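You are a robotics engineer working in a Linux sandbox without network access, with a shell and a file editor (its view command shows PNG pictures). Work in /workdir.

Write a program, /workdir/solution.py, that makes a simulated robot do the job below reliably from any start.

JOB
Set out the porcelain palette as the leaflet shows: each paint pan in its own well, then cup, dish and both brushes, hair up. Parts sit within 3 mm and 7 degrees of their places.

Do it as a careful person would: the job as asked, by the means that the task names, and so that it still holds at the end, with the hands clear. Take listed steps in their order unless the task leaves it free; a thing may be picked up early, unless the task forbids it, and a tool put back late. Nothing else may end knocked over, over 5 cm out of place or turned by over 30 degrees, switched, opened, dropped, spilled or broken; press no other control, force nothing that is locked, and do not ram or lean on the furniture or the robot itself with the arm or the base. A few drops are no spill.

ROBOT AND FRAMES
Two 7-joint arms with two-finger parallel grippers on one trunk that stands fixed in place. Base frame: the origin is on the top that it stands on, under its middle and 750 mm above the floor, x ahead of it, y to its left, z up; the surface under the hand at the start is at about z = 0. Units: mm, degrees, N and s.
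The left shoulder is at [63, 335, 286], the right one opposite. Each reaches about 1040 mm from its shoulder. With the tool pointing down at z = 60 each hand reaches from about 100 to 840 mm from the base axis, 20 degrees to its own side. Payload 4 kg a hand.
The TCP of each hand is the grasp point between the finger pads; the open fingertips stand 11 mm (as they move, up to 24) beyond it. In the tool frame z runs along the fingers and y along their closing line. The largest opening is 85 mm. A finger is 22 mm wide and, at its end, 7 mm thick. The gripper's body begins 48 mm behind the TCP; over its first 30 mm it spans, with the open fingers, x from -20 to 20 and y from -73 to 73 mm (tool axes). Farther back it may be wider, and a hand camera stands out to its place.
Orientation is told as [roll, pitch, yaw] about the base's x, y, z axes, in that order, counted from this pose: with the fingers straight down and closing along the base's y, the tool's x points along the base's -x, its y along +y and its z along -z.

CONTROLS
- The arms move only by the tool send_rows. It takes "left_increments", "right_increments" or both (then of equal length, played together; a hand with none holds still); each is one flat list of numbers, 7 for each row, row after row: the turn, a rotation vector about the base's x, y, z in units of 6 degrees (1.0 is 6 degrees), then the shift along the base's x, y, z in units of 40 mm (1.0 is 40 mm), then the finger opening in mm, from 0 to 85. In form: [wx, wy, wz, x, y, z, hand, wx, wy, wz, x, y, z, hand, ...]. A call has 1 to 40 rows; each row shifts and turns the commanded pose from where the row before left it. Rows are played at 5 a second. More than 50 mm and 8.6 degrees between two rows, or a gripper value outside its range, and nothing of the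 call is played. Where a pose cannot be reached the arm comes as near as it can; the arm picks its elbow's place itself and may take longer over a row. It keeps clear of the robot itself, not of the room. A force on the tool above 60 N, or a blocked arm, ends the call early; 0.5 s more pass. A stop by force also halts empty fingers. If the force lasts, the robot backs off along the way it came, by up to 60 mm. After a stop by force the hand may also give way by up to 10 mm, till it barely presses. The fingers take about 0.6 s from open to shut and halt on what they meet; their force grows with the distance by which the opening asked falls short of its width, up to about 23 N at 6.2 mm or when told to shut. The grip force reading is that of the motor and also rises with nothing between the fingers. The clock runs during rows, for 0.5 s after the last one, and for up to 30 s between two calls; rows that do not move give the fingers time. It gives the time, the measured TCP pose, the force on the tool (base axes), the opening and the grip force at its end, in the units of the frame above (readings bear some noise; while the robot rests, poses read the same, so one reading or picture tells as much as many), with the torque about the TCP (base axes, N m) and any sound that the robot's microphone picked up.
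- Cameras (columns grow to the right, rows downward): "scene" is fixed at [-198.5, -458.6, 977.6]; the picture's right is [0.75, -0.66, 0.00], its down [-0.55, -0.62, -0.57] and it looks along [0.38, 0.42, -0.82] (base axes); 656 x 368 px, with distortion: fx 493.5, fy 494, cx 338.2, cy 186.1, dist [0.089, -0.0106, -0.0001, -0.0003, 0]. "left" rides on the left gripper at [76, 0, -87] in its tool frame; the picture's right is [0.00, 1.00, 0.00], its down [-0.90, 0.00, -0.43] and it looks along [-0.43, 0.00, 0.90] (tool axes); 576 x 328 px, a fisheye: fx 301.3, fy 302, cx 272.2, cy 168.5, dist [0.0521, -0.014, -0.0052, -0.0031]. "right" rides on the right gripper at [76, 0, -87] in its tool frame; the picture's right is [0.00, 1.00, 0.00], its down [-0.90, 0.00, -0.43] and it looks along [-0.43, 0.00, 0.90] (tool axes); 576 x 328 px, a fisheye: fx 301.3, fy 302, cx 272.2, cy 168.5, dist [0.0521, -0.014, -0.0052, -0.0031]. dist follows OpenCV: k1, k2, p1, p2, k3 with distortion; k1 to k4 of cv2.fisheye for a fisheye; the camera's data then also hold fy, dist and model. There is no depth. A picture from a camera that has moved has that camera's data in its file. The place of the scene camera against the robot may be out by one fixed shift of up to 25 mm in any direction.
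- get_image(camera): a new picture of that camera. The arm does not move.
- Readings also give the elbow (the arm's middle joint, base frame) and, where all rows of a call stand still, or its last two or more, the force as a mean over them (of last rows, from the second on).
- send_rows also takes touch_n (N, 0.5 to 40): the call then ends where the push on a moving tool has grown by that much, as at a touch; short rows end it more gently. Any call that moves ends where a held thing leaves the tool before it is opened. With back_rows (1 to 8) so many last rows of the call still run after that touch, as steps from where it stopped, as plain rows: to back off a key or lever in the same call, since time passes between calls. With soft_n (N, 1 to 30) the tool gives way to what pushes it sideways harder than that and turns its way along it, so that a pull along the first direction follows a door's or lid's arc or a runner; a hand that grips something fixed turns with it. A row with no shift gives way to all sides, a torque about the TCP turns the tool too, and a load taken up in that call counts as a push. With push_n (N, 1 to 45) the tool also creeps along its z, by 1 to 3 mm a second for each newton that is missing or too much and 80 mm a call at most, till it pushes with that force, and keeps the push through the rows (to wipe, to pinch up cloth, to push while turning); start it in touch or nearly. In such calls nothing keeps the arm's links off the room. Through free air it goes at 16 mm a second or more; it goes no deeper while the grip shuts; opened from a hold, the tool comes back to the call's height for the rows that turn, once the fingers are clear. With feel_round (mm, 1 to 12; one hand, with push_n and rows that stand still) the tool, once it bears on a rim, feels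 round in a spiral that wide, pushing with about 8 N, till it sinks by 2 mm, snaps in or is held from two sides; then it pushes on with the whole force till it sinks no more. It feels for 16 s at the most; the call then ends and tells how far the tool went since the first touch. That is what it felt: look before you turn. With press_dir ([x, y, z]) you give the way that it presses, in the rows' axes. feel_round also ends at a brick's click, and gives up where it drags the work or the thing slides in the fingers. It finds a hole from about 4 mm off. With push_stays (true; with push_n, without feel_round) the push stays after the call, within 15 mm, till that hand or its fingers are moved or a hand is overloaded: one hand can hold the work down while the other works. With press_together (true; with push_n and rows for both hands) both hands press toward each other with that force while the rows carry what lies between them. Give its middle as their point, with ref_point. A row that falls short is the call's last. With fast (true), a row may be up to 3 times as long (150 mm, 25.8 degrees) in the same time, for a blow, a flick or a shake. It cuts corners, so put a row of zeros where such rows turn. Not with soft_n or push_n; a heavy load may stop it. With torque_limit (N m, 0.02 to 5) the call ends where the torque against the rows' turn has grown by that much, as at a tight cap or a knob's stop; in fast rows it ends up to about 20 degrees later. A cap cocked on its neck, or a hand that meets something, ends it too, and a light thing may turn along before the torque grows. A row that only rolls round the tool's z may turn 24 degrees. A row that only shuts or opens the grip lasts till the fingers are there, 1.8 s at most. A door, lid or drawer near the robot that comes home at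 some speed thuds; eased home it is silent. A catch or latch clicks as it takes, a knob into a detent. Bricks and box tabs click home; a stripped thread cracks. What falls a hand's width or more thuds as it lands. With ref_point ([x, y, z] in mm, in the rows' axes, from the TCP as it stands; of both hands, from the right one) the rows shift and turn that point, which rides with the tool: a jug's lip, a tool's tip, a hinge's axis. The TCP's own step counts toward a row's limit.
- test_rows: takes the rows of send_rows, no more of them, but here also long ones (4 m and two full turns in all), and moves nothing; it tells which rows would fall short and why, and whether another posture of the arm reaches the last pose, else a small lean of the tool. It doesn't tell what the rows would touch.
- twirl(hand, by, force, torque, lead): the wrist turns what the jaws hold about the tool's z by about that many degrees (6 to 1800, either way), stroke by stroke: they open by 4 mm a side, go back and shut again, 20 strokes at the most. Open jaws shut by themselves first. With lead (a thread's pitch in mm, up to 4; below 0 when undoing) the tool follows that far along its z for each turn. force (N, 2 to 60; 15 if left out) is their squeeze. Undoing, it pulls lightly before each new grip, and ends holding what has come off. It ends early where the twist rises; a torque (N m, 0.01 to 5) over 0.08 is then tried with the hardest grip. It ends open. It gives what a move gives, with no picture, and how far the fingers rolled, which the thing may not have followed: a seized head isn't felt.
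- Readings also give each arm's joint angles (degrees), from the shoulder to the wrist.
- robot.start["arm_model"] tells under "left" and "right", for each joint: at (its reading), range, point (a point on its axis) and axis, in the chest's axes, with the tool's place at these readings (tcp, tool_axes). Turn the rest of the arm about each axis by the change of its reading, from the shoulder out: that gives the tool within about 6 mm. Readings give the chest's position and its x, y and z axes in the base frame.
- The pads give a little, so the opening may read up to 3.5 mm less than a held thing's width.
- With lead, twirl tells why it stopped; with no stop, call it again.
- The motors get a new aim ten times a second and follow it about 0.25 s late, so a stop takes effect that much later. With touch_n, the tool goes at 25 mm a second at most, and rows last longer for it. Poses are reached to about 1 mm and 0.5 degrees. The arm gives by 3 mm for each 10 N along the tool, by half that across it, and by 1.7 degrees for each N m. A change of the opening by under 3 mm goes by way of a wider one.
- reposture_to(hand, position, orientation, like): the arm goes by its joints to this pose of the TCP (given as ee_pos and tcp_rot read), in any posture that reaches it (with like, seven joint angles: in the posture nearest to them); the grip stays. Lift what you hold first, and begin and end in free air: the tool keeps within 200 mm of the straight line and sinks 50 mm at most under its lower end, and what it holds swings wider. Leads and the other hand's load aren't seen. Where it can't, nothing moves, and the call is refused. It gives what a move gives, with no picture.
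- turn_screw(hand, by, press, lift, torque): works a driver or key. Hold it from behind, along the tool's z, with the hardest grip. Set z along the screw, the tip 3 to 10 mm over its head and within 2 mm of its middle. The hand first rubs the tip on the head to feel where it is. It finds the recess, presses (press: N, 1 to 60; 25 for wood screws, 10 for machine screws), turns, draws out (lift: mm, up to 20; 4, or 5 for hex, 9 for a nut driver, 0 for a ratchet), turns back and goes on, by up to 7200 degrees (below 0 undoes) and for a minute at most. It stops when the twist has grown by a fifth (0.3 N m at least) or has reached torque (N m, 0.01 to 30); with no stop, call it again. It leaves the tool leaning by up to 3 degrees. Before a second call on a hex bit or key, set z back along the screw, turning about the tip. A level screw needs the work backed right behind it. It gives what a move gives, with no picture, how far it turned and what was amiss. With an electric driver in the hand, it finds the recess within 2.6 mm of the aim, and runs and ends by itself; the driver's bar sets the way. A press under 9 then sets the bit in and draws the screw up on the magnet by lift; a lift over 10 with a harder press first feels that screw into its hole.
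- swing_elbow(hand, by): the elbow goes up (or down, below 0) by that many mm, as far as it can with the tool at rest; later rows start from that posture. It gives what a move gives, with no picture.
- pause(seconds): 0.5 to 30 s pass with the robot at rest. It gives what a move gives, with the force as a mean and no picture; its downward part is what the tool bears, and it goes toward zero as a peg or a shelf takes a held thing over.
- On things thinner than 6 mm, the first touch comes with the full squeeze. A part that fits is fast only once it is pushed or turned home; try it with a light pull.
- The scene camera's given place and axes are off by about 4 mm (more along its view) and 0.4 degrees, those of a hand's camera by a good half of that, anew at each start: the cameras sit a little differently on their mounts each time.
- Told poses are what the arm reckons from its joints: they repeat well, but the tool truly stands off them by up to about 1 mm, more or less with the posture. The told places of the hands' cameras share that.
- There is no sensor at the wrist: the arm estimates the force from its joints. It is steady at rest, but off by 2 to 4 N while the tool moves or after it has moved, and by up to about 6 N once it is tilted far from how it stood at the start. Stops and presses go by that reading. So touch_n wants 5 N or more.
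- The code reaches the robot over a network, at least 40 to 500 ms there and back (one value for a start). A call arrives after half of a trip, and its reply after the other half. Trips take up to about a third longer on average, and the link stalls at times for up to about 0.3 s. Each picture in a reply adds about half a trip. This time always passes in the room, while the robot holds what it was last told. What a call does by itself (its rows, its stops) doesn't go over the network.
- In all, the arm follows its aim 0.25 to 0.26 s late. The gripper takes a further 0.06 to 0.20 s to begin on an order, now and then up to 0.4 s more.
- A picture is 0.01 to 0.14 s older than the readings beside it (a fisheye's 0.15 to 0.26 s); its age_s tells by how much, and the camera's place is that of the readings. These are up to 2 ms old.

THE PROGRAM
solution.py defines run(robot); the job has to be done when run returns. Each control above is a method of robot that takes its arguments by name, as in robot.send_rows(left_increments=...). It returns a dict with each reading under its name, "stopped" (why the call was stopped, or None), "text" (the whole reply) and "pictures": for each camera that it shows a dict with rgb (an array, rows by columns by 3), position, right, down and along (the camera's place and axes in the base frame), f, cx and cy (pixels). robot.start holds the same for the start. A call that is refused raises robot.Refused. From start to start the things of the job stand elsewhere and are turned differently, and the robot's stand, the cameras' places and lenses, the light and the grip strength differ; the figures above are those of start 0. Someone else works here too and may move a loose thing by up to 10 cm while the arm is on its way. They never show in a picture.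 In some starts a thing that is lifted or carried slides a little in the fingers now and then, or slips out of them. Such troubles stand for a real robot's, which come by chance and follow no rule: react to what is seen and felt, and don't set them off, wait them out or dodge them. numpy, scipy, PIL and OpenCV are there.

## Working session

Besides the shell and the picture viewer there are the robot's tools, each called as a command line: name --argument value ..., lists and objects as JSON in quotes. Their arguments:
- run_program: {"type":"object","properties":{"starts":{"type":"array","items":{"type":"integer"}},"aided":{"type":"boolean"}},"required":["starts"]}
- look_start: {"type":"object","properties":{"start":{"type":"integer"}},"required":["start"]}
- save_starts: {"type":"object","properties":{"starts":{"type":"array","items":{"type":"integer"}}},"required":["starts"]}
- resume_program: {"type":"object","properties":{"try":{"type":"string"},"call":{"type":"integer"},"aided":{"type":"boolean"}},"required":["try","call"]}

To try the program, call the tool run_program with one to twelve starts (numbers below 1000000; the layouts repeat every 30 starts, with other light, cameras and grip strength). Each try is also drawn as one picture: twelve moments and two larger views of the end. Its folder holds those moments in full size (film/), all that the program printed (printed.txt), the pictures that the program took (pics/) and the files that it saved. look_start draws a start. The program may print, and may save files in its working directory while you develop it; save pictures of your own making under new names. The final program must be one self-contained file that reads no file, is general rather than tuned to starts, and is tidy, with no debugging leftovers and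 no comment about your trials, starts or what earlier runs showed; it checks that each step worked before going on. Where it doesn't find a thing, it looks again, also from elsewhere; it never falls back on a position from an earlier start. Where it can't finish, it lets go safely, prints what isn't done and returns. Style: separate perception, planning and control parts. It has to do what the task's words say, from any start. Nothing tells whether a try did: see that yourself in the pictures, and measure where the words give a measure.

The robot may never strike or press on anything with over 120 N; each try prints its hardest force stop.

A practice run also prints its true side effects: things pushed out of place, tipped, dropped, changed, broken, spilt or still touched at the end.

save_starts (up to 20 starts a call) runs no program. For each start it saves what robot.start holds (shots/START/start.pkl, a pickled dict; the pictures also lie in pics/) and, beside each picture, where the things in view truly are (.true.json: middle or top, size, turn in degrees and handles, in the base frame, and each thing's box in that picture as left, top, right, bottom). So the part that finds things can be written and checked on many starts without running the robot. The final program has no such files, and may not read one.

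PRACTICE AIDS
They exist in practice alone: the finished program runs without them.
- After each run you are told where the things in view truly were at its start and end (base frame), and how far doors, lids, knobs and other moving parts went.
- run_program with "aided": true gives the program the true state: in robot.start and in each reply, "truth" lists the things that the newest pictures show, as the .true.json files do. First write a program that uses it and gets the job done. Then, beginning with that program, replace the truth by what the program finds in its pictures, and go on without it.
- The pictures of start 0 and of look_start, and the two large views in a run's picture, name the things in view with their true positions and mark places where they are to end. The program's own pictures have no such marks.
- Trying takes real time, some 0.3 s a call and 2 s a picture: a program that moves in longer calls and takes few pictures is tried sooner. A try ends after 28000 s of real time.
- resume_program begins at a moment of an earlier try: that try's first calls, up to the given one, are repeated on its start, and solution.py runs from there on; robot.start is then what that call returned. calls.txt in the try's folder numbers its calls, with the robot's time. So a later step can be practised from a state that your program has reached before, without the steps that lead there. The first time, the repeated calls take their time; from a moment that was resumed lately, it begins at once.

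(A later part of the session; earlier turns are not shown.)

```bash
cd /workdir && ls && ls runs && wc -l src/*.py dev/*.py && cat src/00_head.py src/10_geometry.py src/20_facts.py
```

```text
dev
pics
runs
shots
solution.py
src
start0
view
003_start3
004_start3
005_start3
006_start0
006_start1
006_start10
006_start11
006_start13
006_start14
006_start21
006_start24
006_start25
006_start29
006_start5
006_start8
007_start0
007_start3
008_start0
009_start0
009_start3
010_start0
010_start10
010_start11
010_start3
010_start5
010_start8
011_start8
012_start0
012_start11
012_start12
012_start13
012_start15
012_start18
012_start2
012_start23
012_start28
012_start5
012_start6
012_start8
013_start33
013_start36
013_start41
013_start45
    16 src/00_head.py
   114 src/10_geometry.py
   104 src/20_facts.py
   119 src/30_pictures.py
   253 src/32_outlines.py
   268 src/34_search.py
    96 src/36_strays.py
   200 src/40_world.py
   427 src/50_planning.py
   144 src/60_control.py
   441 src/70_job.py
    72 dev/ba.py
   128 dev/ba2.py
    13 dev/brief.py
     8 dev/build.py
    17 dev/cam.py
    43 dev/colfit.py
    15 dev/collect.py
    27 dev/colors.py
    23 dev/drops.py
   450 dev/e1.py
    29 dev/e_post.py
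     8 dev/ed.py
     3 dev/exp.py
    20 dev/explore_base.py
   108 dev/hooks.py
    49 dev/lib.py
     7 dev/mont.py
    14 dev/sheet.py
    40 dev/t_brush.py
    13 dev/t_cal.py
    11 dev/t_crop.py
    13 dev/t_felt.py
    28 dev/t_held.py
    36 dev/t_plan.py
     5 dev/t_prof.py
    42 dev/t_reg.py
    17 dev/t_room.py
    14 dev/t_slide.py
    31 dev/t_spot.py
    28 dev/t_x.py
     7 dev/truth.py
  3501 total
"""Sets out the porcelain palette as its leaflet shows.

The hand cameras survey the table and are calibrated on the palette. Then each part in turn is
looked at closely, gripped, measured in the hand against its well, eased in by touch and checked.
"""
import itertools
import math
from dataclasses import dataclass, replace
from functools import partial

import cv2
import numpy as np
from scipy import ndimage
from scipy.optimize import linear_sum_assignment
from scipy.spatial.transform import Rotation

# ----------------------------------------------------------------------------
# Geometry: poses are 4 x 4 matrices, lengths mm, angles degrees
# ----------------------------------------------------------------------------

X, Y, Z = np.eye(3)
TOOL_DOWN = np.diag([-1.0, 1.0, -1.0, 1.0])


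def make_pose(position=(0, 0, 0), axes=None):
    pose = np.eye(4)
    pose[:3, 3] = position
    if axes is not None:
        pose[:3, :3] = axes
    return pose


def shift(x=0.0, y=0.0, z=0.0):
    return make_pose((x, y, z))


def turn(rotation_vector):
    return make_pose(axes=cv2.Rodrigues(np.radians(np.asarray(rotation_vector, float)))[0])


def nudge(six):
    """The pose for a shift (first three numbers) and a rotation vector (last three)."""
    return shift(*six[:3]) @ turn(six[3:6])


def flat_pose(x, y, z, yaw):
    return shift(x, y, z) @ turn(Z * yaw)


def levelled(pose):
    return flat_pose(*pose[:2, 3], 0, yaw_of(pose))


def inverse(pose):
    return make_pose(-pose[:3, :3].T @ pose[:3, 3], pose[:3, :3].T)


def carry(pose, points):
    return np.asarray(points, float) @ pose[:3, :3].T + pose[:3, 3]


def place_of(pose):
    return pose[:3, 3].copy()


def bearing_of(direction):
    return math.degrees(math.atan2(direction[1], direction[0]))


def yaw_of(pose):
    return bearing_of(pose[:3, 0])


def tilt_of(pose):
    return angle_between(pose[:3, 2], Z)


def turn_between(start, end):
    """The rotation vector, in base axes, that takes one pose's axes to another's."""
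    return Rotation.from_matrix(end[:3, :3] @ start[:3, :3].T).as_rotvec(degrees=True)


def gap_between(first, second):
    return float(np.linalg.norm(first[:3, 3] - second[:3, 3]))


def angle_between(first, second):
    cosine = np.dot(first, second) / (np.linalg.norm(first) * np.linalg.norm(second))
    return math.degrees(math.acos(np.clip(cosine, -1, 1)))


def signed_angles(first, second, axis):
    return np.degrees(np.arctan2((np.cross(first, second) * axis).sum(-1), (first * second).sum(-1)))


def wrap(angle, period=360.0):
    return (angle + period / 2) % period - period / 2


def unit(vectors):
    vectors = np.asarray(vectors, float)
    return vectors / (np.linalg.norm(vectors, axis=-1, keepdims=True) + 1e-12)


class Box:
    """A block, given by two opposite corners in the frame of a pose, with a round padding all over."""

    def __init__(self, pose, low, high, padding=0.0):
        low, high = np.asarray(low, float), np.asarray(high, float)
        self.pose = pose @ shift(*(low + high) / 2)
        self.half = np.abs(high - low) / 2
        self.padding = padding

    def grown(self, margin):
        return Box(self.pose, -self.half, self.half, self.padding + margin)

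    def local(self, points):
        return (np.asarray(points, float) - self.pose[:3, 3]) @ self.pose[:3, :3]

    def hides(self, eye, points):
        """Whether the block lies between an eye and each of the points."""
        start = self.local(eye)
        way = self.local(points) - start
        way = np.where(np.abs(way) < 1e-9, 1e-9, way)
        half = self.half + 0.9 * self.padding
        first, second = (-half - start) / way, (half - start) / way
        enter, leave = np.minimum(first, second).max(-1), np.maximum(first, second).min(-1)
        return (enter < leave) & (enter < 1) & (leave > 0)


# ----------------------------------------------------------------------------
# The things of the job. A part's frame lies in the middle of its underside, z up as it is to
# stand; the palette's frame lies on the table, x along the rows of wells.
# ----------------------------------------------------------------------------


@dataclass(frozen=True)
class Kind:
    name: str
    size: tuple
    same_at: tuple  # turns about z that leave the shape as it was

    def box(self, pose, margin=0.0):
        x, y, z = self.size
        return Box(pose, (-x / 2 - margin, -y / 2 - margin, -margin),
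                   (x / 2 + margin, y / 2 + margin, z + margin))


ANY_TURN = tuple(range(0, 360, 15))
PAN = Kind("pan", (21.0, 32.0, 16.0), (0, 180))
CUP = Kind("cup", (50.0, 50.0, 50.0), ANY_TURN)
DISH = Kind("dish", (50.0, 50.0, 20.0), (0, 90, 180, 270))
BRUSH = Kind("brush", (8.0, 8.0, 178.0), ANY_TURN)
PALETTE = Kind("palette", (260.0, 175.0, 15.5), (0,))
REST = Kind("brush rest", (114.0, 90.0, 22.0), (0, 180))

PALETTE_TOP = PALETTE.size[2]
WELL_FLOOR = 9.5
WELL_PLAY = {PAN: 0.55, CUP: 0.8, DISH: 0.8}
SOCKET_TOP, SOCKET_FLOOR = 46.0, 15.7
SOCKET_RADIUS, HOLE_RADIUS = 9.6, 4.4
SHELL_TOP, PAINT_TOP = 14.0, 15.2
HANDLE_RADIUS, HANDLE_LENGTH, FERRULE_END = 3.7, 124.6, 148.0
AXIS_ON_REST, REST_PLATE, REST_MIDDLE = 20.0, 8.0, 85.0
LEAFLET_WIDTH, LEAFLET_LENGTH, LEAFLET_DEPTH, LEAFLET_SLOPE = 420.0, 300.0, 190.0, 54.0

# The paints in the leaflet's order, each as it looks in the light that gives the table TABLE_RGB.
PAINTS = {
    "yellow": (275, 235, 80), "orange": (219, 140, 88), "red": (229, 64, 63),
    "pink": (240, 143, 182), "purple": (140, 81, 168), "blue": (62, 90, 193),
    "teal": (60, 173, 168), "green": (70, 153, 54), "ochre": (204, 152, 65),
    "brown": (122, 71, 51), "grey": (170, 166, 166), "black": (60, 53, 49),
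}
TABLE_RGB, SHELL_RGB, SHADED_SHELL_RGB = (145, 90, 78), (235, 228, 218), (150, 135, 118)
PAN_NAMES = [paint + " pan" for paint in PAINTS]
COLOURS = {**dict(zip(PAN_NAMES, PAINTS.values())), "cup": (42, 64, 74), "dish": (150, 165, 130),
           "red brush": (185, 50, 48), "black brush": (52, 48, 45)}

# What the leaflet shows: the kind of each part and its seat in the palette, in the order of work.
SEATS = {name: (PAN, shift(41.0 * (index % 6 - 2.5), -8.5 - 51.0 * (index // 6), WELL_FLOOR))
         for index, name in enumerate(PAN_NAMES)}
SEATS["cup"] = (CUP, shift(-92.0, 51.5, WELL_FLOOR))
SEATS["dish"] = (DISH, shift(-18.0, 51.5, WELL_FLOOR))
SEATS["red brush"] = (BRUSH, shift(56.0, 51.5, SOCKET_FLOOR))
SEATS["black brush"] = (BRUSH, shift(100.0, 51.5, SOCKET_FLOOR))
BRUSH_NAMES = ["red brush", "black brush"]
STAGES = (PAN_NAMES, ["cup"], ["dish"], BRUSH_NAMES)


def socket_boxes(palette):
    low, high = (-SOCKET_RADIUS, -SOCKET_RADIUS, 0), (SOCKET_RADIUS, SOCKET_RADIUS, SOCKET_TOP - 0.1)
    return [Box(palette @ shift(*SEATS[name][1][:2, 3]), low, high) for name in BRUSH_NAMES]


def leaflet_box(foot):
    """The leaning sheet and the room behind it; foot is the middle of its lower edge."""
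    return Box(foot @ turn(-Y * LEAFLET_SLOPE), (-100, -LEAFLET_WIDTH / 2, -200),
               (LEAFLET_LENGTH, LEAFLET_WIDTH / 2, 2))


# ----------------------------------------------------------------------------
# The robot
# ----------------------------------------------------------------------------

SIDES = {"left": 1, "right": -1}
SHOULDERS = {side: np.array([60.0, sign * 330.0, 286.0]) for side, sign in SIDES.items()}
UPPER_ARM, FOREARM, WRIST_TO_TCP = 420.8, 314.4, 309.5
COLUMN_RADIUS, POLE_RADIUS = 47.0, 52.0
FINGER_WIDTH, FULL_OPENING = 22.0, 85.0


def fingertip(opening):
    """How far the fingertips stand beyond the TCP."""
    return float(np.interp(opening, (0, 21, 50, 70, 85), (24, 24, 21, 16, 11)))


def finger_boxes(tool, opening):
    """The fingers as a camera sees them, with the shade that lies right beside the pads."""
    tip, gap = fingertip(opening), opening / 2 - 2.0
    boxes = []
    for sign in (1, -1):
        boxes += [Box(tool, (-12, sign * gap, tip - 40), (12, sign * (gap + 11), tip + 1)),
                  Box(tool, (-14, sign * gap, tip - 62), (14, sign * (gap + 24), tip - 22)),
                  Box(tool, (-20, sign * min(gap, 20), -80), (20, sign * 75, tip - 48))]
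    return boxes


def fixed_robot_boxes():
    """The arms' columns, and the foot and the bracket of the camera's pole."""
    level = np.eye(4)
    columns = [Box(level, shoulder * (1, 1, 0), shoulder, COLUMN_RADIUS) for shoulder in SHOULDERS.values()]
    return columns + [Box(level, 0 * Z, 40 * Z, POLE_RADIUS), Box(level, (-115, -32, 50), (58, 32, 120))]
```

```bash
cd /workdir && cat src/70_job.py
```

```text
# ----------------------------------------------------------------------------
# The job
# ----------------------------------------------------------------------------

TRIES_PER_PART, ROUNDS_PER_STAGE = 8, 3
CALIBRATION_VIEWS = ((235, -95), (175, -50), (175, 50), (235, 95))

# How far a part may be off in the fingers (see fit_held) when it has been gripped, carried or turned.
GRIPPED, CARRIED = (2, 0.1, 0.2, 0.1, 0.1, 0.1), (0.1, 0.05, 2.5, 0.1, 0.2, 0.1)
TURNED_UPRIGHT = (1, 0.2, 1.5, 0.1, 0.1, 0.1)


class Job:
    def __init__(self, robot):
        self.hands = {side: Hand(robot, side) for side in SIDES}
        self.world = None
        self.last_seen = {}

    def carry_out(self):
        try:
            self.get_ready()
            due = []
            for stage in STAGES:
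                due += stage
                self.complete(due, stage)
        except Setback as setback:
            print(f"Giving up: {setback}")
        self.stand_down()

    def complete(self, due, stage):
        """Sets out the parts of a stage, and any earlier one that a review finds out of its seat."""
        for _ in range(ROUNDS_PER_STAGE):
            for name in due:
                if name not in self.world.placed and (name in stage or name in self.world.doubted):
                    self.set_out(name)
            self.review()
            if set(stage) <= set(self.world.placed) and not self.world.doubted:
                return

    def stand_down(self):
        """Gets the hands clear and tells what is done."""
        for hand in self.hands.values() if self.world else ():
            try:
                self.park(hand)
            except Setback as setback:
                print(f"Not parked: {setback}")
        undone = [name for name in SEATS if self.world is None or name not in self.world.placed]
        print(f"Not done: {', '.join(undone)}" if undone else "The palette is set out.")

    # Moving about

    def park(self, hand):
        """Takes a hand out of the way; if no route will do, straight up and then by the joints."""
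        if not hand.is_parked() and not self.take_route(hand, parking_stance(hand.side)):
            hand.move([raised(hand.stance, max(300 - hand.stance[2], 0))], step=25.0)
        if hand.load is None and (hand.is_wound_up() or not hand.is_parked()):
            hand.unwind()

    def call_up(self, side):
        """Gives one hand the table to itself."""
        for hand in self.hands.values():
            if hand.side != side or (hand.load is None and hand.is_wound_up()):
                self.park(hand)
        return self.hands[side]

    def take_route(self, hand, goal, opening=None, then=()):
        """Takes a hand to a stance, if there is a clear route from which it can go on to further stances."""
        planner = Planner(self.world, hand.load and hand.load.part)
        for path in itertools.islice(planner.routes(hand.side, hand.stance, goal, hand.balls(opening)), 0, 12, 4):
            if hand.can_follow([*path, *then]):
                stop = hand.move(path, opening, step=40.0 if hand.load is None else 24.0)
                self.check_load(hand)
                if stop or gap_between(hand.pose, tool_pose(goal)) > 5:
                    raise Setback(f"the {hand.side} hand was held up on its way: {stop}")
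                return True
        return False

    def travel(self, hand, goal, opening=None, then=()):
        """Takes a hand to a stance, if need be by way of its parking stance."""
        if self.take_route(hand, goal, opening, then):
            return
        if hand.load is None and not hand.is_parked():
            self.park(hand)
            if self.take_route(hand, goal, opening, then):
                return
        raise OutOfReach(f"the {hand.side} hand has no way there")

    def look_from(self, hand, stances):
        """A view from the first of some stances that a hand can get to, or None."""
        for stance in itertools.islice(stances, 4):
            try:
                self.travel(hand, stance, FULL_OPENING if hand.load is None else None)
                return hand.look()
            except OutOfReach:
                continue
        return None

    def look_at(self, side, point, height, spin=0.0, lean=5.0):
        return self.look_from(self.call_up(side), Planner(self.world).viewpoints(side, point, height, spin, lean))

    def side_for(self, point):
        """The side that a point is on; near the middle, that of the hand which is at work."""
        at_work = [side for side, hand in self.hands.items() if not hand.is_parked()]
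        return at_work[0] if at_work and abs(point[1]) < 120 else "left" if point[1] > 0 else "right"

    def look_around(self, point, height, spins, lean):
        side = self.side_for(point)
        views = [self.look_at(side, point, height, spin, lean) for spin in spins]
        return [view for view in views if view is not None]

    # Getting to know the table

    def get_ready(self):
        for hand in sorted(self.hands.values(), key=lambda hand: -SIDES[hand.side] * hand.stance[1]):
            above = np.r_[hand.stance[:2] - (20, 0), max(hand.stance[2], 380), hand.stance[3:]]
            hand.move([above, np.r_[400, SIDES[hand.side] * 320, 420, above[3:]]])
            hand.unwind()
        views = self.survey(0.0)
        self.world = lay_of_the_land(views)
        if self.world is None:
            views += self.survey(60.0)
            self.world = lay_of_the_land(views)
        if self.world is None:
            raise Setback("the palette or the leaflet is nowhere to be seen")
        for side in reversed(SIDES):
            self.calibrate_camera(side)
        for view in views:
            self.world.take_in(view)
        for name in self.world.missing():
            self.locate(name)

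    def survey(self, higher):
        views = []
        for hand in self.hands.values():
            for stance in survey_stances(hand.side):
                hand.move([raised(stance, higher)])
                views.append(hand.look())
            hand.move([parking_stance(hand.side)])
        return views

    def calibrate_camera(self, side):
        world = self.world
        for higher in (0, 50):
            views = [self.look_at(side, place_of(world.palette), height + higher, spin)
                     for height, spin in CALIBRATION_VIEWS]
            views = [view for view in views if view is not None]
            if len(views) < 2:
                continue
            found = find_palette(views, world.table, world.fixed_screens())
            guesses = [guess @ turn(Z * angle) for guess in (world.palette, found) if guess is not None
                       for angle in (0, 180)]
            fit, mount = max((calibrate(views, guess, world.fixed_screens()) for guess in guesses),
                             key=lambda result: result[0].support)
            if fit.support > 0.5:
                world.palette, self.hands[side].camera.mount = levelled(fit.pose), mount
                return
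        raise Setback(f"the {side} camera gets no clear view of the palette")

    def relocate_palette(self, hand):
        """Looks for the palette from above, after it has been moved."""
        hand.move([raised(hand.stance, max(190 - hand.stance[2], 0))], step=25.0)
        self.check_load(hand)
        views = [hand.look()]
        for spin in (0, 70, -70, None):
            if self.world.search_palette(views):
                return
            view = None if spin is None else self.look_at(hand.side, place_of(self.world.palette), 330.0, spin)
            views += [view] * (view is not None)
        raise Setback("the palette is nowhere to be seen")

    def locate(self, name):
        """The part of that name, looked for from many places if it isn't known; None if it is lost."""
        world = self.world
        points = search_points(world.table, self.last_seen.get(name))
        for point, spin in zip(points, itertools.cycle((0, 70, -70))):
            if world.part_named(name) is not None:
                break
            for view in self.look_around(point, 300.0, [spin], 5.0):
                world.take_in(view)
                if world.part_named(name) is None and name in self.last_seen:
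                    if (pose := world.sight_stray([view], name, point, 200.0)) is not None:
                        self.examine(name, carry(pose, Z * SEATS[name][0].size[2] / 2))
        return world.part_named(name)

    def examine(self, name, point):
        """Looks from three sides at a place where a part may lie fallen."""
        views = self.look_around(point, 190.0, (-85, 0, 85), -10.0)
        for view in views:
            self.world.take_in(view)
        pose = self.world.sight_stray(views, name, point, 50.0 + max(SEATS[name][0].size) / 2)
        self.note("stray", views, name, point, pose)
        if pose is not None:
            self.world.add_stray(name, pose)

    def is_seated(self, name, view):
        """Whether a part sits in its seat. Unless the given view says so, it is looked at from other sides."""
        verdicts = [view and self.world.seating(view, name)]
        if not verdicts[0]:
            kind = SEATS[name][0]
            middle, lean = carry(self.world.seat(name), Z * kind.size[2] / 2), -25.0 if kind is BRUSH else 0.0
            verdicts += [self.world.seating(view, name) for view in self.look_around(middle, 190.0, (-70, 0, 70), lean)]
        return verdicts.count(True) >= verdicts.count(False)

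    def doubt(self, name):
        print(f"{name}: it isn't in its seat")
        self.world.placed.remove(name)
        self.world.doubted.add(name)
        self.last_seen[name] = place_of(self.world.seat(name))

    def review(self):
        """Looks over the whole palette for parts that have come out of their seats."""
        world = self.world
        for view in self.look_around(place_of(world.palette), 300.0, [0.0], -10.0):
            if world.sight_palette(view) is None:
                self.relocate_palette(self.hands[self.side_for(place_of(world.palette))])
            for name in list(world.placed):
                if world.seating(view, name) is False and not self.is_seated(name, None):
                    self.doubt(name)

    def inspect(self, name, move):
        """Brings the hand that is to grip a part over it, and has a close look."""
        world, grasp = self.world, move.grasp
        part, hand = grasp.part, self.call_up(grasp.side)

        def shows_part(stance, opening=FULL_OPENING):
            view = View(hand.camera, tool_pose(stance), opening)
            return view.slant(part.middle()) < 45 and shows_whole(view, part.kind, part.pose, world.table_screens())

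        if part.kind is not BRUSH and shows_part(grasp.hover, grasp.opening):
            self.travel(hand, grasp.hover, grasp.opening, then=move.course)
            view = hand.look()
        else:
            spin = np.clip(grasp.stance[3] - bearing_of(grasp.stance[:3] - SHOULDERS[hand.side]), -90, 90)
            view = self.look_from(hand, filter(shows_part, Planner(world).viewpoints(hand.side, part.middle(), 215.0, spin)))
        if view is None:
            raise OutOfReach(f"the {hand.side} hand gets no close view")
        if part not in world.take_in(view):
            world.forget(part)
            raise Setback("it isn't where it was seen")
        if world.part_named(name) is not part:
            raise Setback("close up, it has another colour")

    # Handling one part

    def set_out(self, name):
        """Brings one part into its seat, starting anew after each setback."""
        world, refused = self.world, []
        for _ in range(TRIES_PER_PART):
            try:
                part = self.locate(name)
                if part is None:
                    return
                world.doubted.discard(name)
                self.last_seen[name] = part.middle()
                if not self.fell_into_seat(name, part):
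                    self.transfer(name, part, refused)
            except Setback as setback:
                print(f"{name}: {setback}")
                self.recover(name)
                if isinstance(setback, Misgrip):
                    self.examine(name, self.last_seen[name])
            if name in world.placed:
                return

    def fell_into_seat(self, name, part):
        seat = self.world.seat(name)
        if part.astray and gap_between(part.pose, seat) < 5 and tilt_of(part.pose) < 12 and self.is_seated(name, None):
            self.world.forget(part)
            self.world.placed.append(name)
        return name in self.world.placed

    def transfer(self, name, part, refused):
        """Picks a part up and puts it into its seat, or else nearer to it."""
        move = self.prepare(name, part, refused)
        hand = self.hands[move.grasp.side]
        self.pick_up(hand, move.grasp)
        try:
            self.carry(hand, move.release)
            if move.seats:
                self.insert(hand, name)
            else:
                self.set_down(hand, move.release)
                self.last_seen[name] = part.middle()
        except (OutOfReach, Jammed):
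            refused.append(move.grasp)
            raise

    def prepare(self, name, part, refused):
        """Inspects a part and has a hand hover over it; gives the move that this hand can make."""
        inspected = part.astray
        while True:
            now = {side: hand.stance for side, hand in self.hands.items()}
            move = Planner(self.world, part).next_move(self.world.seat(name), now, refused)
            if move is None:
                self.world.forget(part)
                refused.clear()
                raise Setback("no hand can take it to its place")
            try:
                if not inspected:
                    self.inspect(name, move)
                    inspected = True
                    continue
                hand, hover = self.call_up(move.grasp.side), move.grasp.hover
                if np.abs(hover - hand.stance).max() > 12 or not hand.can_follow([hover, *move.course]):
                    self.travel(hand, hover, move.grasp.opening, then=move.course)
                return move
            except OutOfReach:
                refused.append(move.grasp)

    def pick_up(self, hand, grasp):
        part = grasp.part
        if hand.move([backed_off(grasp.stance, 45)], grasp.opening, settle=0):
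            raise Misgrip("something is in the way")
        hand.move_to_touch([grasp.stance], 5.0, 9)
        if gap_between(hand.pose, tool_pose(grasp.stance)) > (5.0 if part.astray else 2.5):
            raise Misgrip("the fingers met something on their way down")
        hand.set_fingers(0.0)
        if not -4 < hand.width - grasp.width < (8 if part.astray else 2):
            raise Misgrip(f"the fingers closed to {hand.width:.1f} mm")
        hand.load = grasp
        grasp.stance, grasp.held = hand.stance, centred(inverse(hand.pose) @ part.pose, part.kind)
        if not part.astray:
            self.measure_load(hand, GRIPPED)

    def measure_load(self, hand, spread, blockers=()):
        """Looks at what a hand holds; gives the view and how well the part's edges agree with its pose."""
        view, load = hand.look(), hand.load
        fit = fit_held(view, load.part.kind, load.held, fingertip(load.width) - 5, spread, blockers)
        self.note("held", view, hand, fit)
        load.held = inverse(view.tool) @ fit.pose
        return view, fit.support

    def check_load(self, hand):
        if hand.load is not None and not hand.holds():
            raise Setback("it slipped from the fingers")

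    def carry(self, hand, release):
        stop = hand.move([raised(hand.stance, LIFT)], step=15.0, settle=0)
        self.check_load(hand)
        if stop:
            raise Setback(f"it can't be lifted: {stop}")
        self.travel(hand, hand.load.waiting(release), then=[release])

    def set_down(self, hand, release):
        part = hand.load.part
        hand.move([raised(release, 25)], step=15.0, settle=0)
        hand.lower_to_touch(release, 8)
        self.check_load(hand)
        part.pose, part.astray = hand.pose @ hand.load.held, False
        if part.kind is not BRUSH:
            part.pose = flat_pose(*part.middle()[:2], 0, yaw_of(part.pose))
        self.let_go(hand)

    def let_go(self, hand):
        hand.set_fingers(release_opening(hand.load.width))
        hand.load = None
        stance = hand.stance
        hand.move([backed_off(stance, 12), backed_off(stance, HOVER_DISTANCE)], step=20.0)

    def insert(self, hand, name):
        """Eases a held part into its seat, lets it go and checks how it sits."""
        world = self.world
        if not self.ease_in(hand, self.aim(hand, name)):
            raise Jammed("it doesn't go into its seat")
        world.forget(hand.load.part)
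        world.placed.append(name)
        self.let_go(hand)
        view = hand.look()
        self.note("placed", view, name)
        if not self.is_seated(name, view):
            self.doubt(name)

    def aim(self, hand, name):
        """Measures a held part and the palette in one picture; gives the stance that seats the part."""
        world, load = self.world, hand.load
        kind, as_gripped = load.part.kind, load.held
        for _ in range(3):
            view, _ = self.measure_load(hand, TURNED_UPRIGHT if kind is BRUSH else CARRIED)
            if kind is BRUSH and gap_between(load.held, as_gripped) > 1.6:
                raise Setback("it has shifted in the fingers")
            palette = world.sight_palette(view, [kind.box(view.tool @ load.held, 2)])
            if palette is not None:
                return load.stance_for(palette @ SEATS[name][1], hand.stance)
            self.relocate_palette(hand)
            self.travel(hand, load.waiting(load.stance_for(world.seat(name), hand.stance)))
        raise Setback("the palette can't be made out")

    def ease_in(self, hand, target):
        """Lowers a part into its well or hole, and tells whether it is in."""
        kind = hand.load.part.kind
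        depth = SOCKET_TOP - SOCKET_FLOOR if kind is BRUSH else PALETTE_TOP - WELL_FLOOR
        hand.move([raised(target, max(depth + 10, 25))], step=12.0, settle=0)
        if hand.move_to_touch([raised(target, depth + 4)], 5.0, 9):
            return False
        height = hand.lower_to_touch(target, 5)
        self.check_load(hand)
        self.note("touch", hand.stance - target)
        if height < depth / 2:
            return True
        if kind is not BRUSH:
            target = aim_after_touch(target, hand.eye, hand.pose @ hand.load.held, kind, height - depth)
            hand.move([raised(hand.stance, 4), raised(target, depth + 4)], step=4.0, settle=0)
            height = hand.lower_to_touch(target, 5)
            self.note("again", hand.stance - target)
        if height > depth / 2:
            hand.feel_for_hole(3.5)
            self.note("felt", hand.stance - target, hand.reply["stopped"])
        self.check_load(hand)
        off = (hand.stance - target)[:3]
        if off[2] > depth / 2 or np.linalg.norm(off[:2]) > 6:
            return False
        if kind is BRUSH:
            hand.move([raised(target, off[2] + 2)], step=1.5, settle=0)
            return hand.lower_to_touch(target, 8) < depth / 2
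        _, support = self.measure_load(hand, CARRIED, [PALETTE.box(self.world.palette), *self.world.placed_boxes(1.0)])
        return support > (0.6 if kind is PAN else 0.3) and (hand.pose @ hand.load.held)[2, 3] < WELL_FLOOR + 3.5

    def note(self, *facts):
        pass

    def recover(self, name):
        """Puts back what a hand still holds, and gets the hands clear of the table."""
        for hand in self.hands.values():
            if hand.holds():
                try:
                    self.carry(hand, hand.load.stance)
                    self.set_down(hand, hand.load.stance)
                except Setback as setback:
                    print(f"{name}: {setback}")
            if hand.load is not None:
                self.last_seen[name] = place_of(hand.pose)
                self.world.forget(hand.load.part)
                hand.load = None
                self.note("lost", hand.look(), hand)
            if hand.stance[2] < 120:
                hand.set_fingers(max(hand.width + 9, 30.0) if hand.asked_opening == 0 else hand.asked_opening)
                hand.move([raised(hand.stance, 70)], step=20.0)


def run(robot):
    Job(robot).carry_out()
```

```bash
cd /workdir && cat src/30_pictures.py src/32_outlines.py
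```

```text
# ----------------------------------------------------------------------------
# Perception: pictures and colours
# ----------------------------------------------------------------------------

OVEREXPOSED = 240.0


class Camera:
    """A hand's fisheye camera: its lens, and its mount as a pose in the tool's frame."""

    def __init__(self, picture, tool):
        self.size = np.array(picture["rgb"].shape[1::-1])
        self.focal = np.array([picture["f"], picture["fy"]], float)
        self.middle = np.array([picture["cx"], picture["cy"]], float)
        self.bend = np.r_[np.asarray(picture["dist"], float)[::-1], 1.0]
        axes = np.array([picture[key] for key in ("right", "down", "along")], float).T
        self.mount = inverse(tool) @ make_pose(picture["position"], Rotation.from_matrix(axes).as_matrix())

    def pixels(self, points):
        """The pixels of points given in the camera's frame."""
        radius = np.hypot(points[..., 0], points[..., 1]) + 1e-9
        angle = np.arctan2(radius, points[..., 2])
        capped = np.minimum(angle, 1.2)
        scale = angle * np.polyval(self.bend, capped * capped) / radius
        return self.middle + self.focal * points[..., :2] * scale[..., None]


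class View:
    """What a camera has before it with the tool at a pose; without a picture, a view in prospect."""

    def __init__(self, camera, tool, opening, rgb=None):
        self.camera, self.tool = camera, tool
        self.fingers = finger_boxes(tool, opening)
        self.rgb = None if rgb is None else np.asarray(rgb, np.float32)

    @property
    def pose(self):
        return self.tool @ self.camera.mount

    @property
    def eye(self):
        return place_of(self.pose)

    def project(self, points):
        return self.camera.pixels(carry(inverse(self.pose), points))

    def sample(self, pixels):
        grid = np.asarray(pixels, np.float32).reshape(-1, pixels.shape[-2], 2)
        colours = cv2.remap(self.rgb, grid, None, cv2.INTER_LINEAR, borderMode=cv2.BORDER_REPLICATE)
        return colours.reshape(pixels.shape[:-1] + (3,))

    def colours(self, points):
        return self.sample(self.project(points))

    def frames(self, points):
        pixels = self.project(points)
        return ((pixels > 4) & (pixels < self.camera.size - 5)).all(-1)

    def sees(self, points, blockers=()):
        seen, eye = self.frames(points), self.eye
        for box in [*self.fingers, *blockers]:
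            seen[seen] = ~box.hides(eye, points[seen])
        return seen

    def slant(self, point):
        """The angle between the vertical and the line of sight to a point."""
        return angle_between(self.eye - point, Z)


def is_table(rgb):
    red, green, blue = np.moveaxis(rgb, -1, 0)
    return (red > 1.15 * green) & (red < 2.3 * green) & (np.abs(green - blue) < 0.55 * (red - green))


def is_white(rgb):
    red, green, blue = np.moveaxis(rgb, -1, 0)
    return (green > 0.86 * red) & (green > 120) & (blue > 0.75 * green) & (red > 0.86 * blue)


def is_wood(rgb):
    red, green, blue = np.moveaxis(rgb, -1, 0)
    return (red >= green) & (green - blue > 0.55 * (red - green)) & (blue < 0.85 * green)


def is_bluish(rgb):
    return rgb[..., 2] > 1.03 * rgb[..., 0]


def is_pale(rgb):
    return (rgb[..., 1] > 0.92 * rgb[..., 0]) & (rgb[..., 1] > 0.92 * rgb[..., 2])


def is_scarlet(rgb):
    red, green, blue = np.moveaxis(rgb, -1, 0)
    return (red > 1.85 * green) & (red > 1.85 * blue) & (red > 70)


def is_black(rgb):
    return (rgb.max(-1) < 135) & (rgb[..., 0] < 1.35 * rgb[..., 1] + 6)


def paint_misfits(colour, table):
    """How badly a colour fits each paint, given the table's colour in the same light.

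    Each paint is tried under a range of brightness and glare; overexposed channels count as equal.
    """
    gamma = 2.2
    cast = np.asarray(table, float) / TABLE_RGB
    light = (cast[0] * np.sqrt(cast / cast[1])) ** gamma
    paints = (np.array(list(PAINTS.values())) / 255.0) ** gamma
    brightness = np.linspace(-1, 1, 21)[:, None]
    glare = np.r_[0, np.geomspace(0.004, 1.2, 24)]
    linear = paints[:, None, None, :] * np.exp(brightness)[..., None] + glare[:, None]
    expected = np.minimum(255 * (light * linear) ** (1 / gamma), OVEREXPOSED)
    misfit = (((expected - np.minimum(colour, OVEREXPOSED)) / 7) ** 2).sum(-1)
    misfit = (misfit + (brightness / 0.18) ** 2 + glare / 0.07).min((1, 2))
    return np.log1p((misfit - misfit.min()) / (4 + misfit.min()))


# ----------------------------------------------------------------------------
# Perception: fitting the edges of known shapes to a picture
# ----------------------------------------------------------------------------
# An outline is an array of edge points in a thing's frame. Each has three rows: its place, the
# direction of the edge, and the direction that leads off the face which the edge bounds.
# A face is an outline and points that show the face's colour, or None if it is white.
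# A shape is a function that gives a thing's faces as an eye in the thing's frame sees them.


FINE_REACH = 3


def rectangle(middle, width, depth, spacing=4.0):
    edges = []
    for out, across, length in ((X, width, depth), (-X, width, depth), (Y, depth, width), (-Y, depth, width)):
        along = np.cross(Z, out)
        for step in np.linspace(2.5 - length / 2, length / 2 - 2.5, max(2, round(length / spacing))):
            edges.append((middle + out * across / 2 + along * step, along, out))
    return np.array(edges)


def circle(middle, radius, count):
    angles = np.arange(count) * 2 * np.pi / count
    out = np.c_[np.cos(angles), np.sin(angles), 0 * angles]
    return np.stack([middle + out * radius, np.cross(Z, out), out], 1)


def hollow(outline):
    return outline * np.array([1, 1, -1])[:, None]


def near_side(outline, eye, least=0.0):
    """The edges whose sides face an eye, at more than a least sine."""
    return outline[(unit(eye - outline[:, 0]) * outline[:, 2]).sum(1) > least]


def far_side(outline, eye):
    return near_side(hollow(outline), eye) * np.array([1, 1, -1])[:, None]


def shifted(outline, offset):
    return outline + np.outer((1, 0, 0), offset)


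def foot_face(outline, eye):
    """The lower edge of the walls that an eye sees."""
    foot = near_side(outline, eye, 0.25)
    return foot, foot[:, 0] + 6 * Z


def rim_of(name):
    """The edge of a part's well or hole, in the palette's frame."""
    kind, seat = SEATS[name]
    if kind is BRUSH:
        return circle(np.r_[seat[:2, 3], SOCKET_TOP], HOLE_RADIUS, 16)
    middle, (width, depth) = np.r_[seat[:2, 3], PALETTE_TOP], np.array(kind.size[:2]) + 2 * WELL_PLAY[kind]
    return circle(middle, width / 2, 28) if kind is CUP else rectangle(middle, width, depth, 6.0)


RIMS = {name: rim_of(name) for name in SEATS}
SOCKET_EDGES = np.concatenate([circle(np.r_[SEATS[name][1][:2, 3], SOCKET_TOP], SOCKET_RADIUS, 16)
                               for name in BRUSH_NAMES])
PALETTE_FOOT = rectangle(0 * Z, *PALETTE.size[:2], 6.0)
PAINT_EDGES = rectangle(0 * Z, 19.0, 30.0, 2.5)
PAINT_CORE = rectangle(Z * PAINT_TOP, 8.0, 16.0, 2.0)[:, 0]
PAN_FOOT = rectangle(Z * 1.0, 21.0, 32.0, 2.5)
DISH_TOP = np.concatenate([rectangle(Z * 20.0, 50.0, 50.0), hollow(rectangle(Z * 20.0, 42.2, 42.2))])
DISH_CORE = rectangle(Z * 20.0, 46.0, 46.0)[:, 0]
DISH_FOOT = rectangle(0 * Z, 49.6, 49.6)
CUP_TOP = np.concatenate([circle(Z * 49.0, 24.9, 48), hollow(circle(Z * 49.8, 22.3, 36))])
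CUP_CORE = circle(Z * 50.0, 23.5, 36)[:, 0]
CUP_FOOT = circle(0 * Z, 24.6, 48)
HANDLE_AXIS = np.arange(10.0, HANDLE_LENGTH - 4, 4.0)[:, None] * Z
HAIR_CORE = (FERRULE_END + np.arange(2.0, 12.0))[:, None] * Z


def pan_shape(eye):
    return [(shifted(far_side(PAINT_EDGES, eye), Z * PAINT_TOP), PAINT_CORE),
            (shifted(hollow(near_side(PAINT_EDGES, eye)), Z * SHELL_TOP), None), foot_face(PAN_FOOT, eye)]


def cup_shape(eye):
    return [(CUP_TOP, CUP_CORE), foot_face(CUP_FOOT, eye)]


def dish_shape(eye):
    return [(DISH_TOP, DISH_CORE), foot_face(DISH_FOOT, eye)]


def across_brush(eye, height, radius, out):
    """The edge that runs across a brush at a height, on the side toward an eye."""
    aside = unit(np.cross(Z, eye))
    middle = Z * height + radius * np.cross(aside, Z)
    return np.array([(middle + step * aside, aside, out) for step in np.linspace(-1.5, 1.5, 5)])


def handle_core(eye):
    """Points on a handle to both sides of the highlight that runs along it."""
    return np.concatenate([HANDLE_AXIS + step * unit(np.cross(Z, eye)) for step in (-2, 0, 2)])


def ferrule_shape(eye):
    """Both ends of a brush's ferrule, which show clearly even between the fingers."""
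    return [(across_brush(eye, HANDLE_LENGTH, 4.25, Z), handle_core(eye)),
            (across_brush(eye, FERRULE_END, 4.25, -Z), HAIR_CORE)]


def brush_shape(eye):
    aside = unit(np.cross(Z, eye))
    edges = [(point + sign * HANDLE_RADIUS * aside, Z, sign * aside) for point in HANDLE_AXIS for sign in (1, -1)]
    edges += list(across_brush(eye, 0.0, 2.0 * np.sign(eye[2]), -Z))
    return [(np.array(edges), handle_core(eye)), *ferrule_shape(eye)]


def palette_shape(filled, eye):
    """The palette with the parts of those names in their seats."""
    edges = [near_side(PALETTE_FOOT, eye), shifted(far_side(PALETTE_FOOT, eye), Z * PALETTE_TOP), SOCKET_EDGES]
    edges += [hollow(near_side(rim, eye) if name in filled else rim) for name, rim in RIMS.items()]
    faces = [(np.concatenate(edges), None)]
    for kind, seat in ((SEATS[name][0], place_of(SEATS[name][1])) for name in filled if name not in BRUSH_NAMES):
        faces += [(shifted(outline[::3], seat), core if core is None else core + seat)
                  for outline, core in SHAPES[kind](eye - seat)[:-1]]
    return faces


SHAPES = {PAN: pan_shape, CUP: cup_shape, DISH: dish_shape, BRUSH: brush_shape}


def visible_edges(view, shape, pose, blockers):
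    """The edges of a thing that a view shows, and for each the colour of its face."""
    faces = shape(carry(inverse(pose), view.eye))
    colours = np.full((len(faces), 3), 255.0)
    for number, (edges, core) in enumerate(faces):
        if core is not None and len(edges):
            core = carry(pose, core)
            core = core[view.sees(core)]
            colours[number] = np.median(view.colours(core), 0) if len(core) else np.nan
    outline = np.concatenate([edges for edges, _ in faces])
    colours = np.repeat(colours, [len(edges) for edges, _ in faces], 0)
    seen = view.sees(carry(pose, outline[:, 0]), blockers) & ~np.isnan(colours[:, 0])
    return outline[seen], colours[seen]


def steepest_rise(profiles, steps):
    """The step at which each profile rises most sharply, near steps preferred, and whether it is clear."""
    rise = 4 * ndimage.gaussian_filter1d(profiles, 2, axis=1, order=1)
    best = np.argmax((rise / (1 + (steps / (steps[-1] - 1)) ** 2))[:, 4:-4], 1) + 4
    before, peak, after = (rise[np.arange(len(best)), best + step] for step in (-1, 0, 1))
    fine = np.clip(0.5 * (before - after) / np.minimum(before - 2 * peak + after, -1e-6), -2, 2)
    return steps[best] + 0.25 * fine, (peak > 8) & (np.abs(fine) < 2)


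class EdgeMarks:
    """Where a picture shows the edges of a thing that is expected at a pose in the camera's frame.

    An edge is where the colour leaves that of its face. Coloured faces are shaded unevenly, so
    in a narrow search their colour is taken right beside the edge.
    """

    def __init__(self, view, shape, pose, reach, blockers):
        self.view = view
        outline, colours = visible_edges(view, shape, view.pose @ pose, blockers)
        points, along, out = outline.transpose(1, 0, 2)
        self.in_view = 0
        self.points, self.found, self.normal = points, np.zeros((0, 2)), np.zeros((0, 2))
        if not len(points):
            return
        pixels, ahead, beyond = (view.camera.pixels(carry(pose, points + step / 2)) for step in (0, along, out))
        tangent = unit(ahead - pixels)
        normal = tangent[:, ::-1] * (1, -1)
        normal *= np.sign(((beyond - pixels) * normal).sum(1))[:, None]
        steps = np.arange(-reach - 1, reach + 1.01, 0.25)
        across = pixels[:, None] + steps[:, None] * normal[:, None]
        profile = sum(view.sample(across + side * tangent[:, None]) for side in (-1, 0, 1)) / 3
        local = (colours < 255).any(1, keepdims=True) & (reach <= FINE_REACH)
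        inside = np.where(local, profile[:, :4].mean(1), colours)
        offset, clear = steepest_rise(np.linalg.norm(profile - inside[:, None], axis=2), steps)
        self.in_view = int((clear | (profile.min((1, 2)) < OVEREXPOSED)).sum())
        self.points, self.normal = points[clear], normal[clear]
        self.found = (pixels + normal * offset[:, None])[clear]

    def misses(self, pose):
        """How many pixels each edge would lie off its mark with the thing at this pose."""
        return ((self.view.camera.pixels(carry(pose, self.points)) - self.found) * self.normal).sum(1)


def fit_edges(views, shape, layout, spread, reaches, blockers=()):
    """Finds the numbers for which layout(numbers), the thing's pose in each camera, fits best.

    Each number is expected within its spread of zero. Also gives how many edge points agree, and
    how many are in view.
    """
    spread = np.asarray(spread, float)
    scaled = np.zeros(len(spread))

    def misses(values):
        return np.concatenate([mark.misses(pose) for mark, pose in zip(marks, layout(values * spread))])

    for reach in reaches:
        marks = [EdgeMarks(view, shape, pose, reach, blockers)
                 for view, pose in zip(views, layout(scaled * spread))]
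        miss = misses(scaled)
        slopes = np.stack([(misses(scaled + 0.01 * step) - miss) / 0.01 for step in np.eye(len(spread))], 1)
        for tolerance in np.array([0.7, 0.5, 0.35, 0.25, 0.25]) * reach:
            weighted = slopes.T / (1 + (miss / tolerance) ** 2) ** 2 / max(0.6, reach / 4) ** 2
            step = np.linalg.solve(weighted @ slopes + np.eye(len(spread)), weighted @ miss + scaled)
            scaled, miss = scaled - step, miss - slopes @ step
    return scaled * spread, int((np.abs(miss) < 1).sum()), sum(mark.in_view for mark in marks)


@dataclass
class Fit:
    pose: np.ndarray
    agreeing: int
    in_view: int

    @property
    def support(self):
        return self.agreeing / max(self.in_view, 1)


def fit_pose(view, shape, guess, spread, reaches, blockers=(), pivot=None):
    """Refines a thing's pose in one view; spread bounds its shifts and turns in the pivot's frame."""
    pivot = guess if pivot is None else pivot
    camera, from_pivot = inverse(view.pose), inverse(pivot) @ guess
    numbers, agreeing, in_view = fit_edges(
        [view], shape, lambda six: [camera @ pivot @ nudge(six) @ from_pivot], spread, reaches, blockers)
    return Fit(pivot @ nudge(numbers) @ from_pivot, agreeing, in_view)


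def fit_held(view, kind, held, grip_depth, spread, blockers=()):
    """Refines the pose of a part between the pads; the spread is about the grip: ahead, across and down."""
    shape, closing = ferrule_shape if kind is BRUSH else SHAPES[kind], view.tool[:3, 1]
    pivot = make_pose(carry(view.tool, Z * grip_depth), np.c_[np.cross(Z, closing), closing, -Z])
    fits = [fit_pose(view, shape, shift(z=-slide) @ view.tool @ held, spread, (6, 4, 2.5), blockers, pivot)
            for slide in ((0, 3.5, 7) if spread[2] > 1 else (0,))]
    best = max(fits, key=lambda fit: fit.support)
    return best if best.support > fits[0].support + 0.15 else fits[0]


def calibrate(views, palette, blockers):
    """Fits the palette's pose and one camera's mount to views taken at several wrist turns."""
    def layout(numbers):
        placed = palette @ nudge(numbers[:6])
        return [inverse(view.pose @ nudge(numbers[6:12]) @ nudge(numbers[12 + 6 * index:])) @ placed
                for index, view in enumerate(views)]

    spread = [10, 10, 0.2, 0.02, 0.02, 3] + [4, 4, 4, 0.3, 0.3, 0.3] + [0.3, 0.3, 0.3, 0.05, 0.05, 0.05] * len(views)
    numbers, agreeing, in_view = fit_edges(
        views, partial(palette_shape, ()), layout, spread, (14, 10, 7, 5, 3, 2), blockers)
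    return Fit(palette @ nudge(numbers[:6]), agreeing, in_view), views[0].camera.mount @ nudge(numbers[6:12])
```

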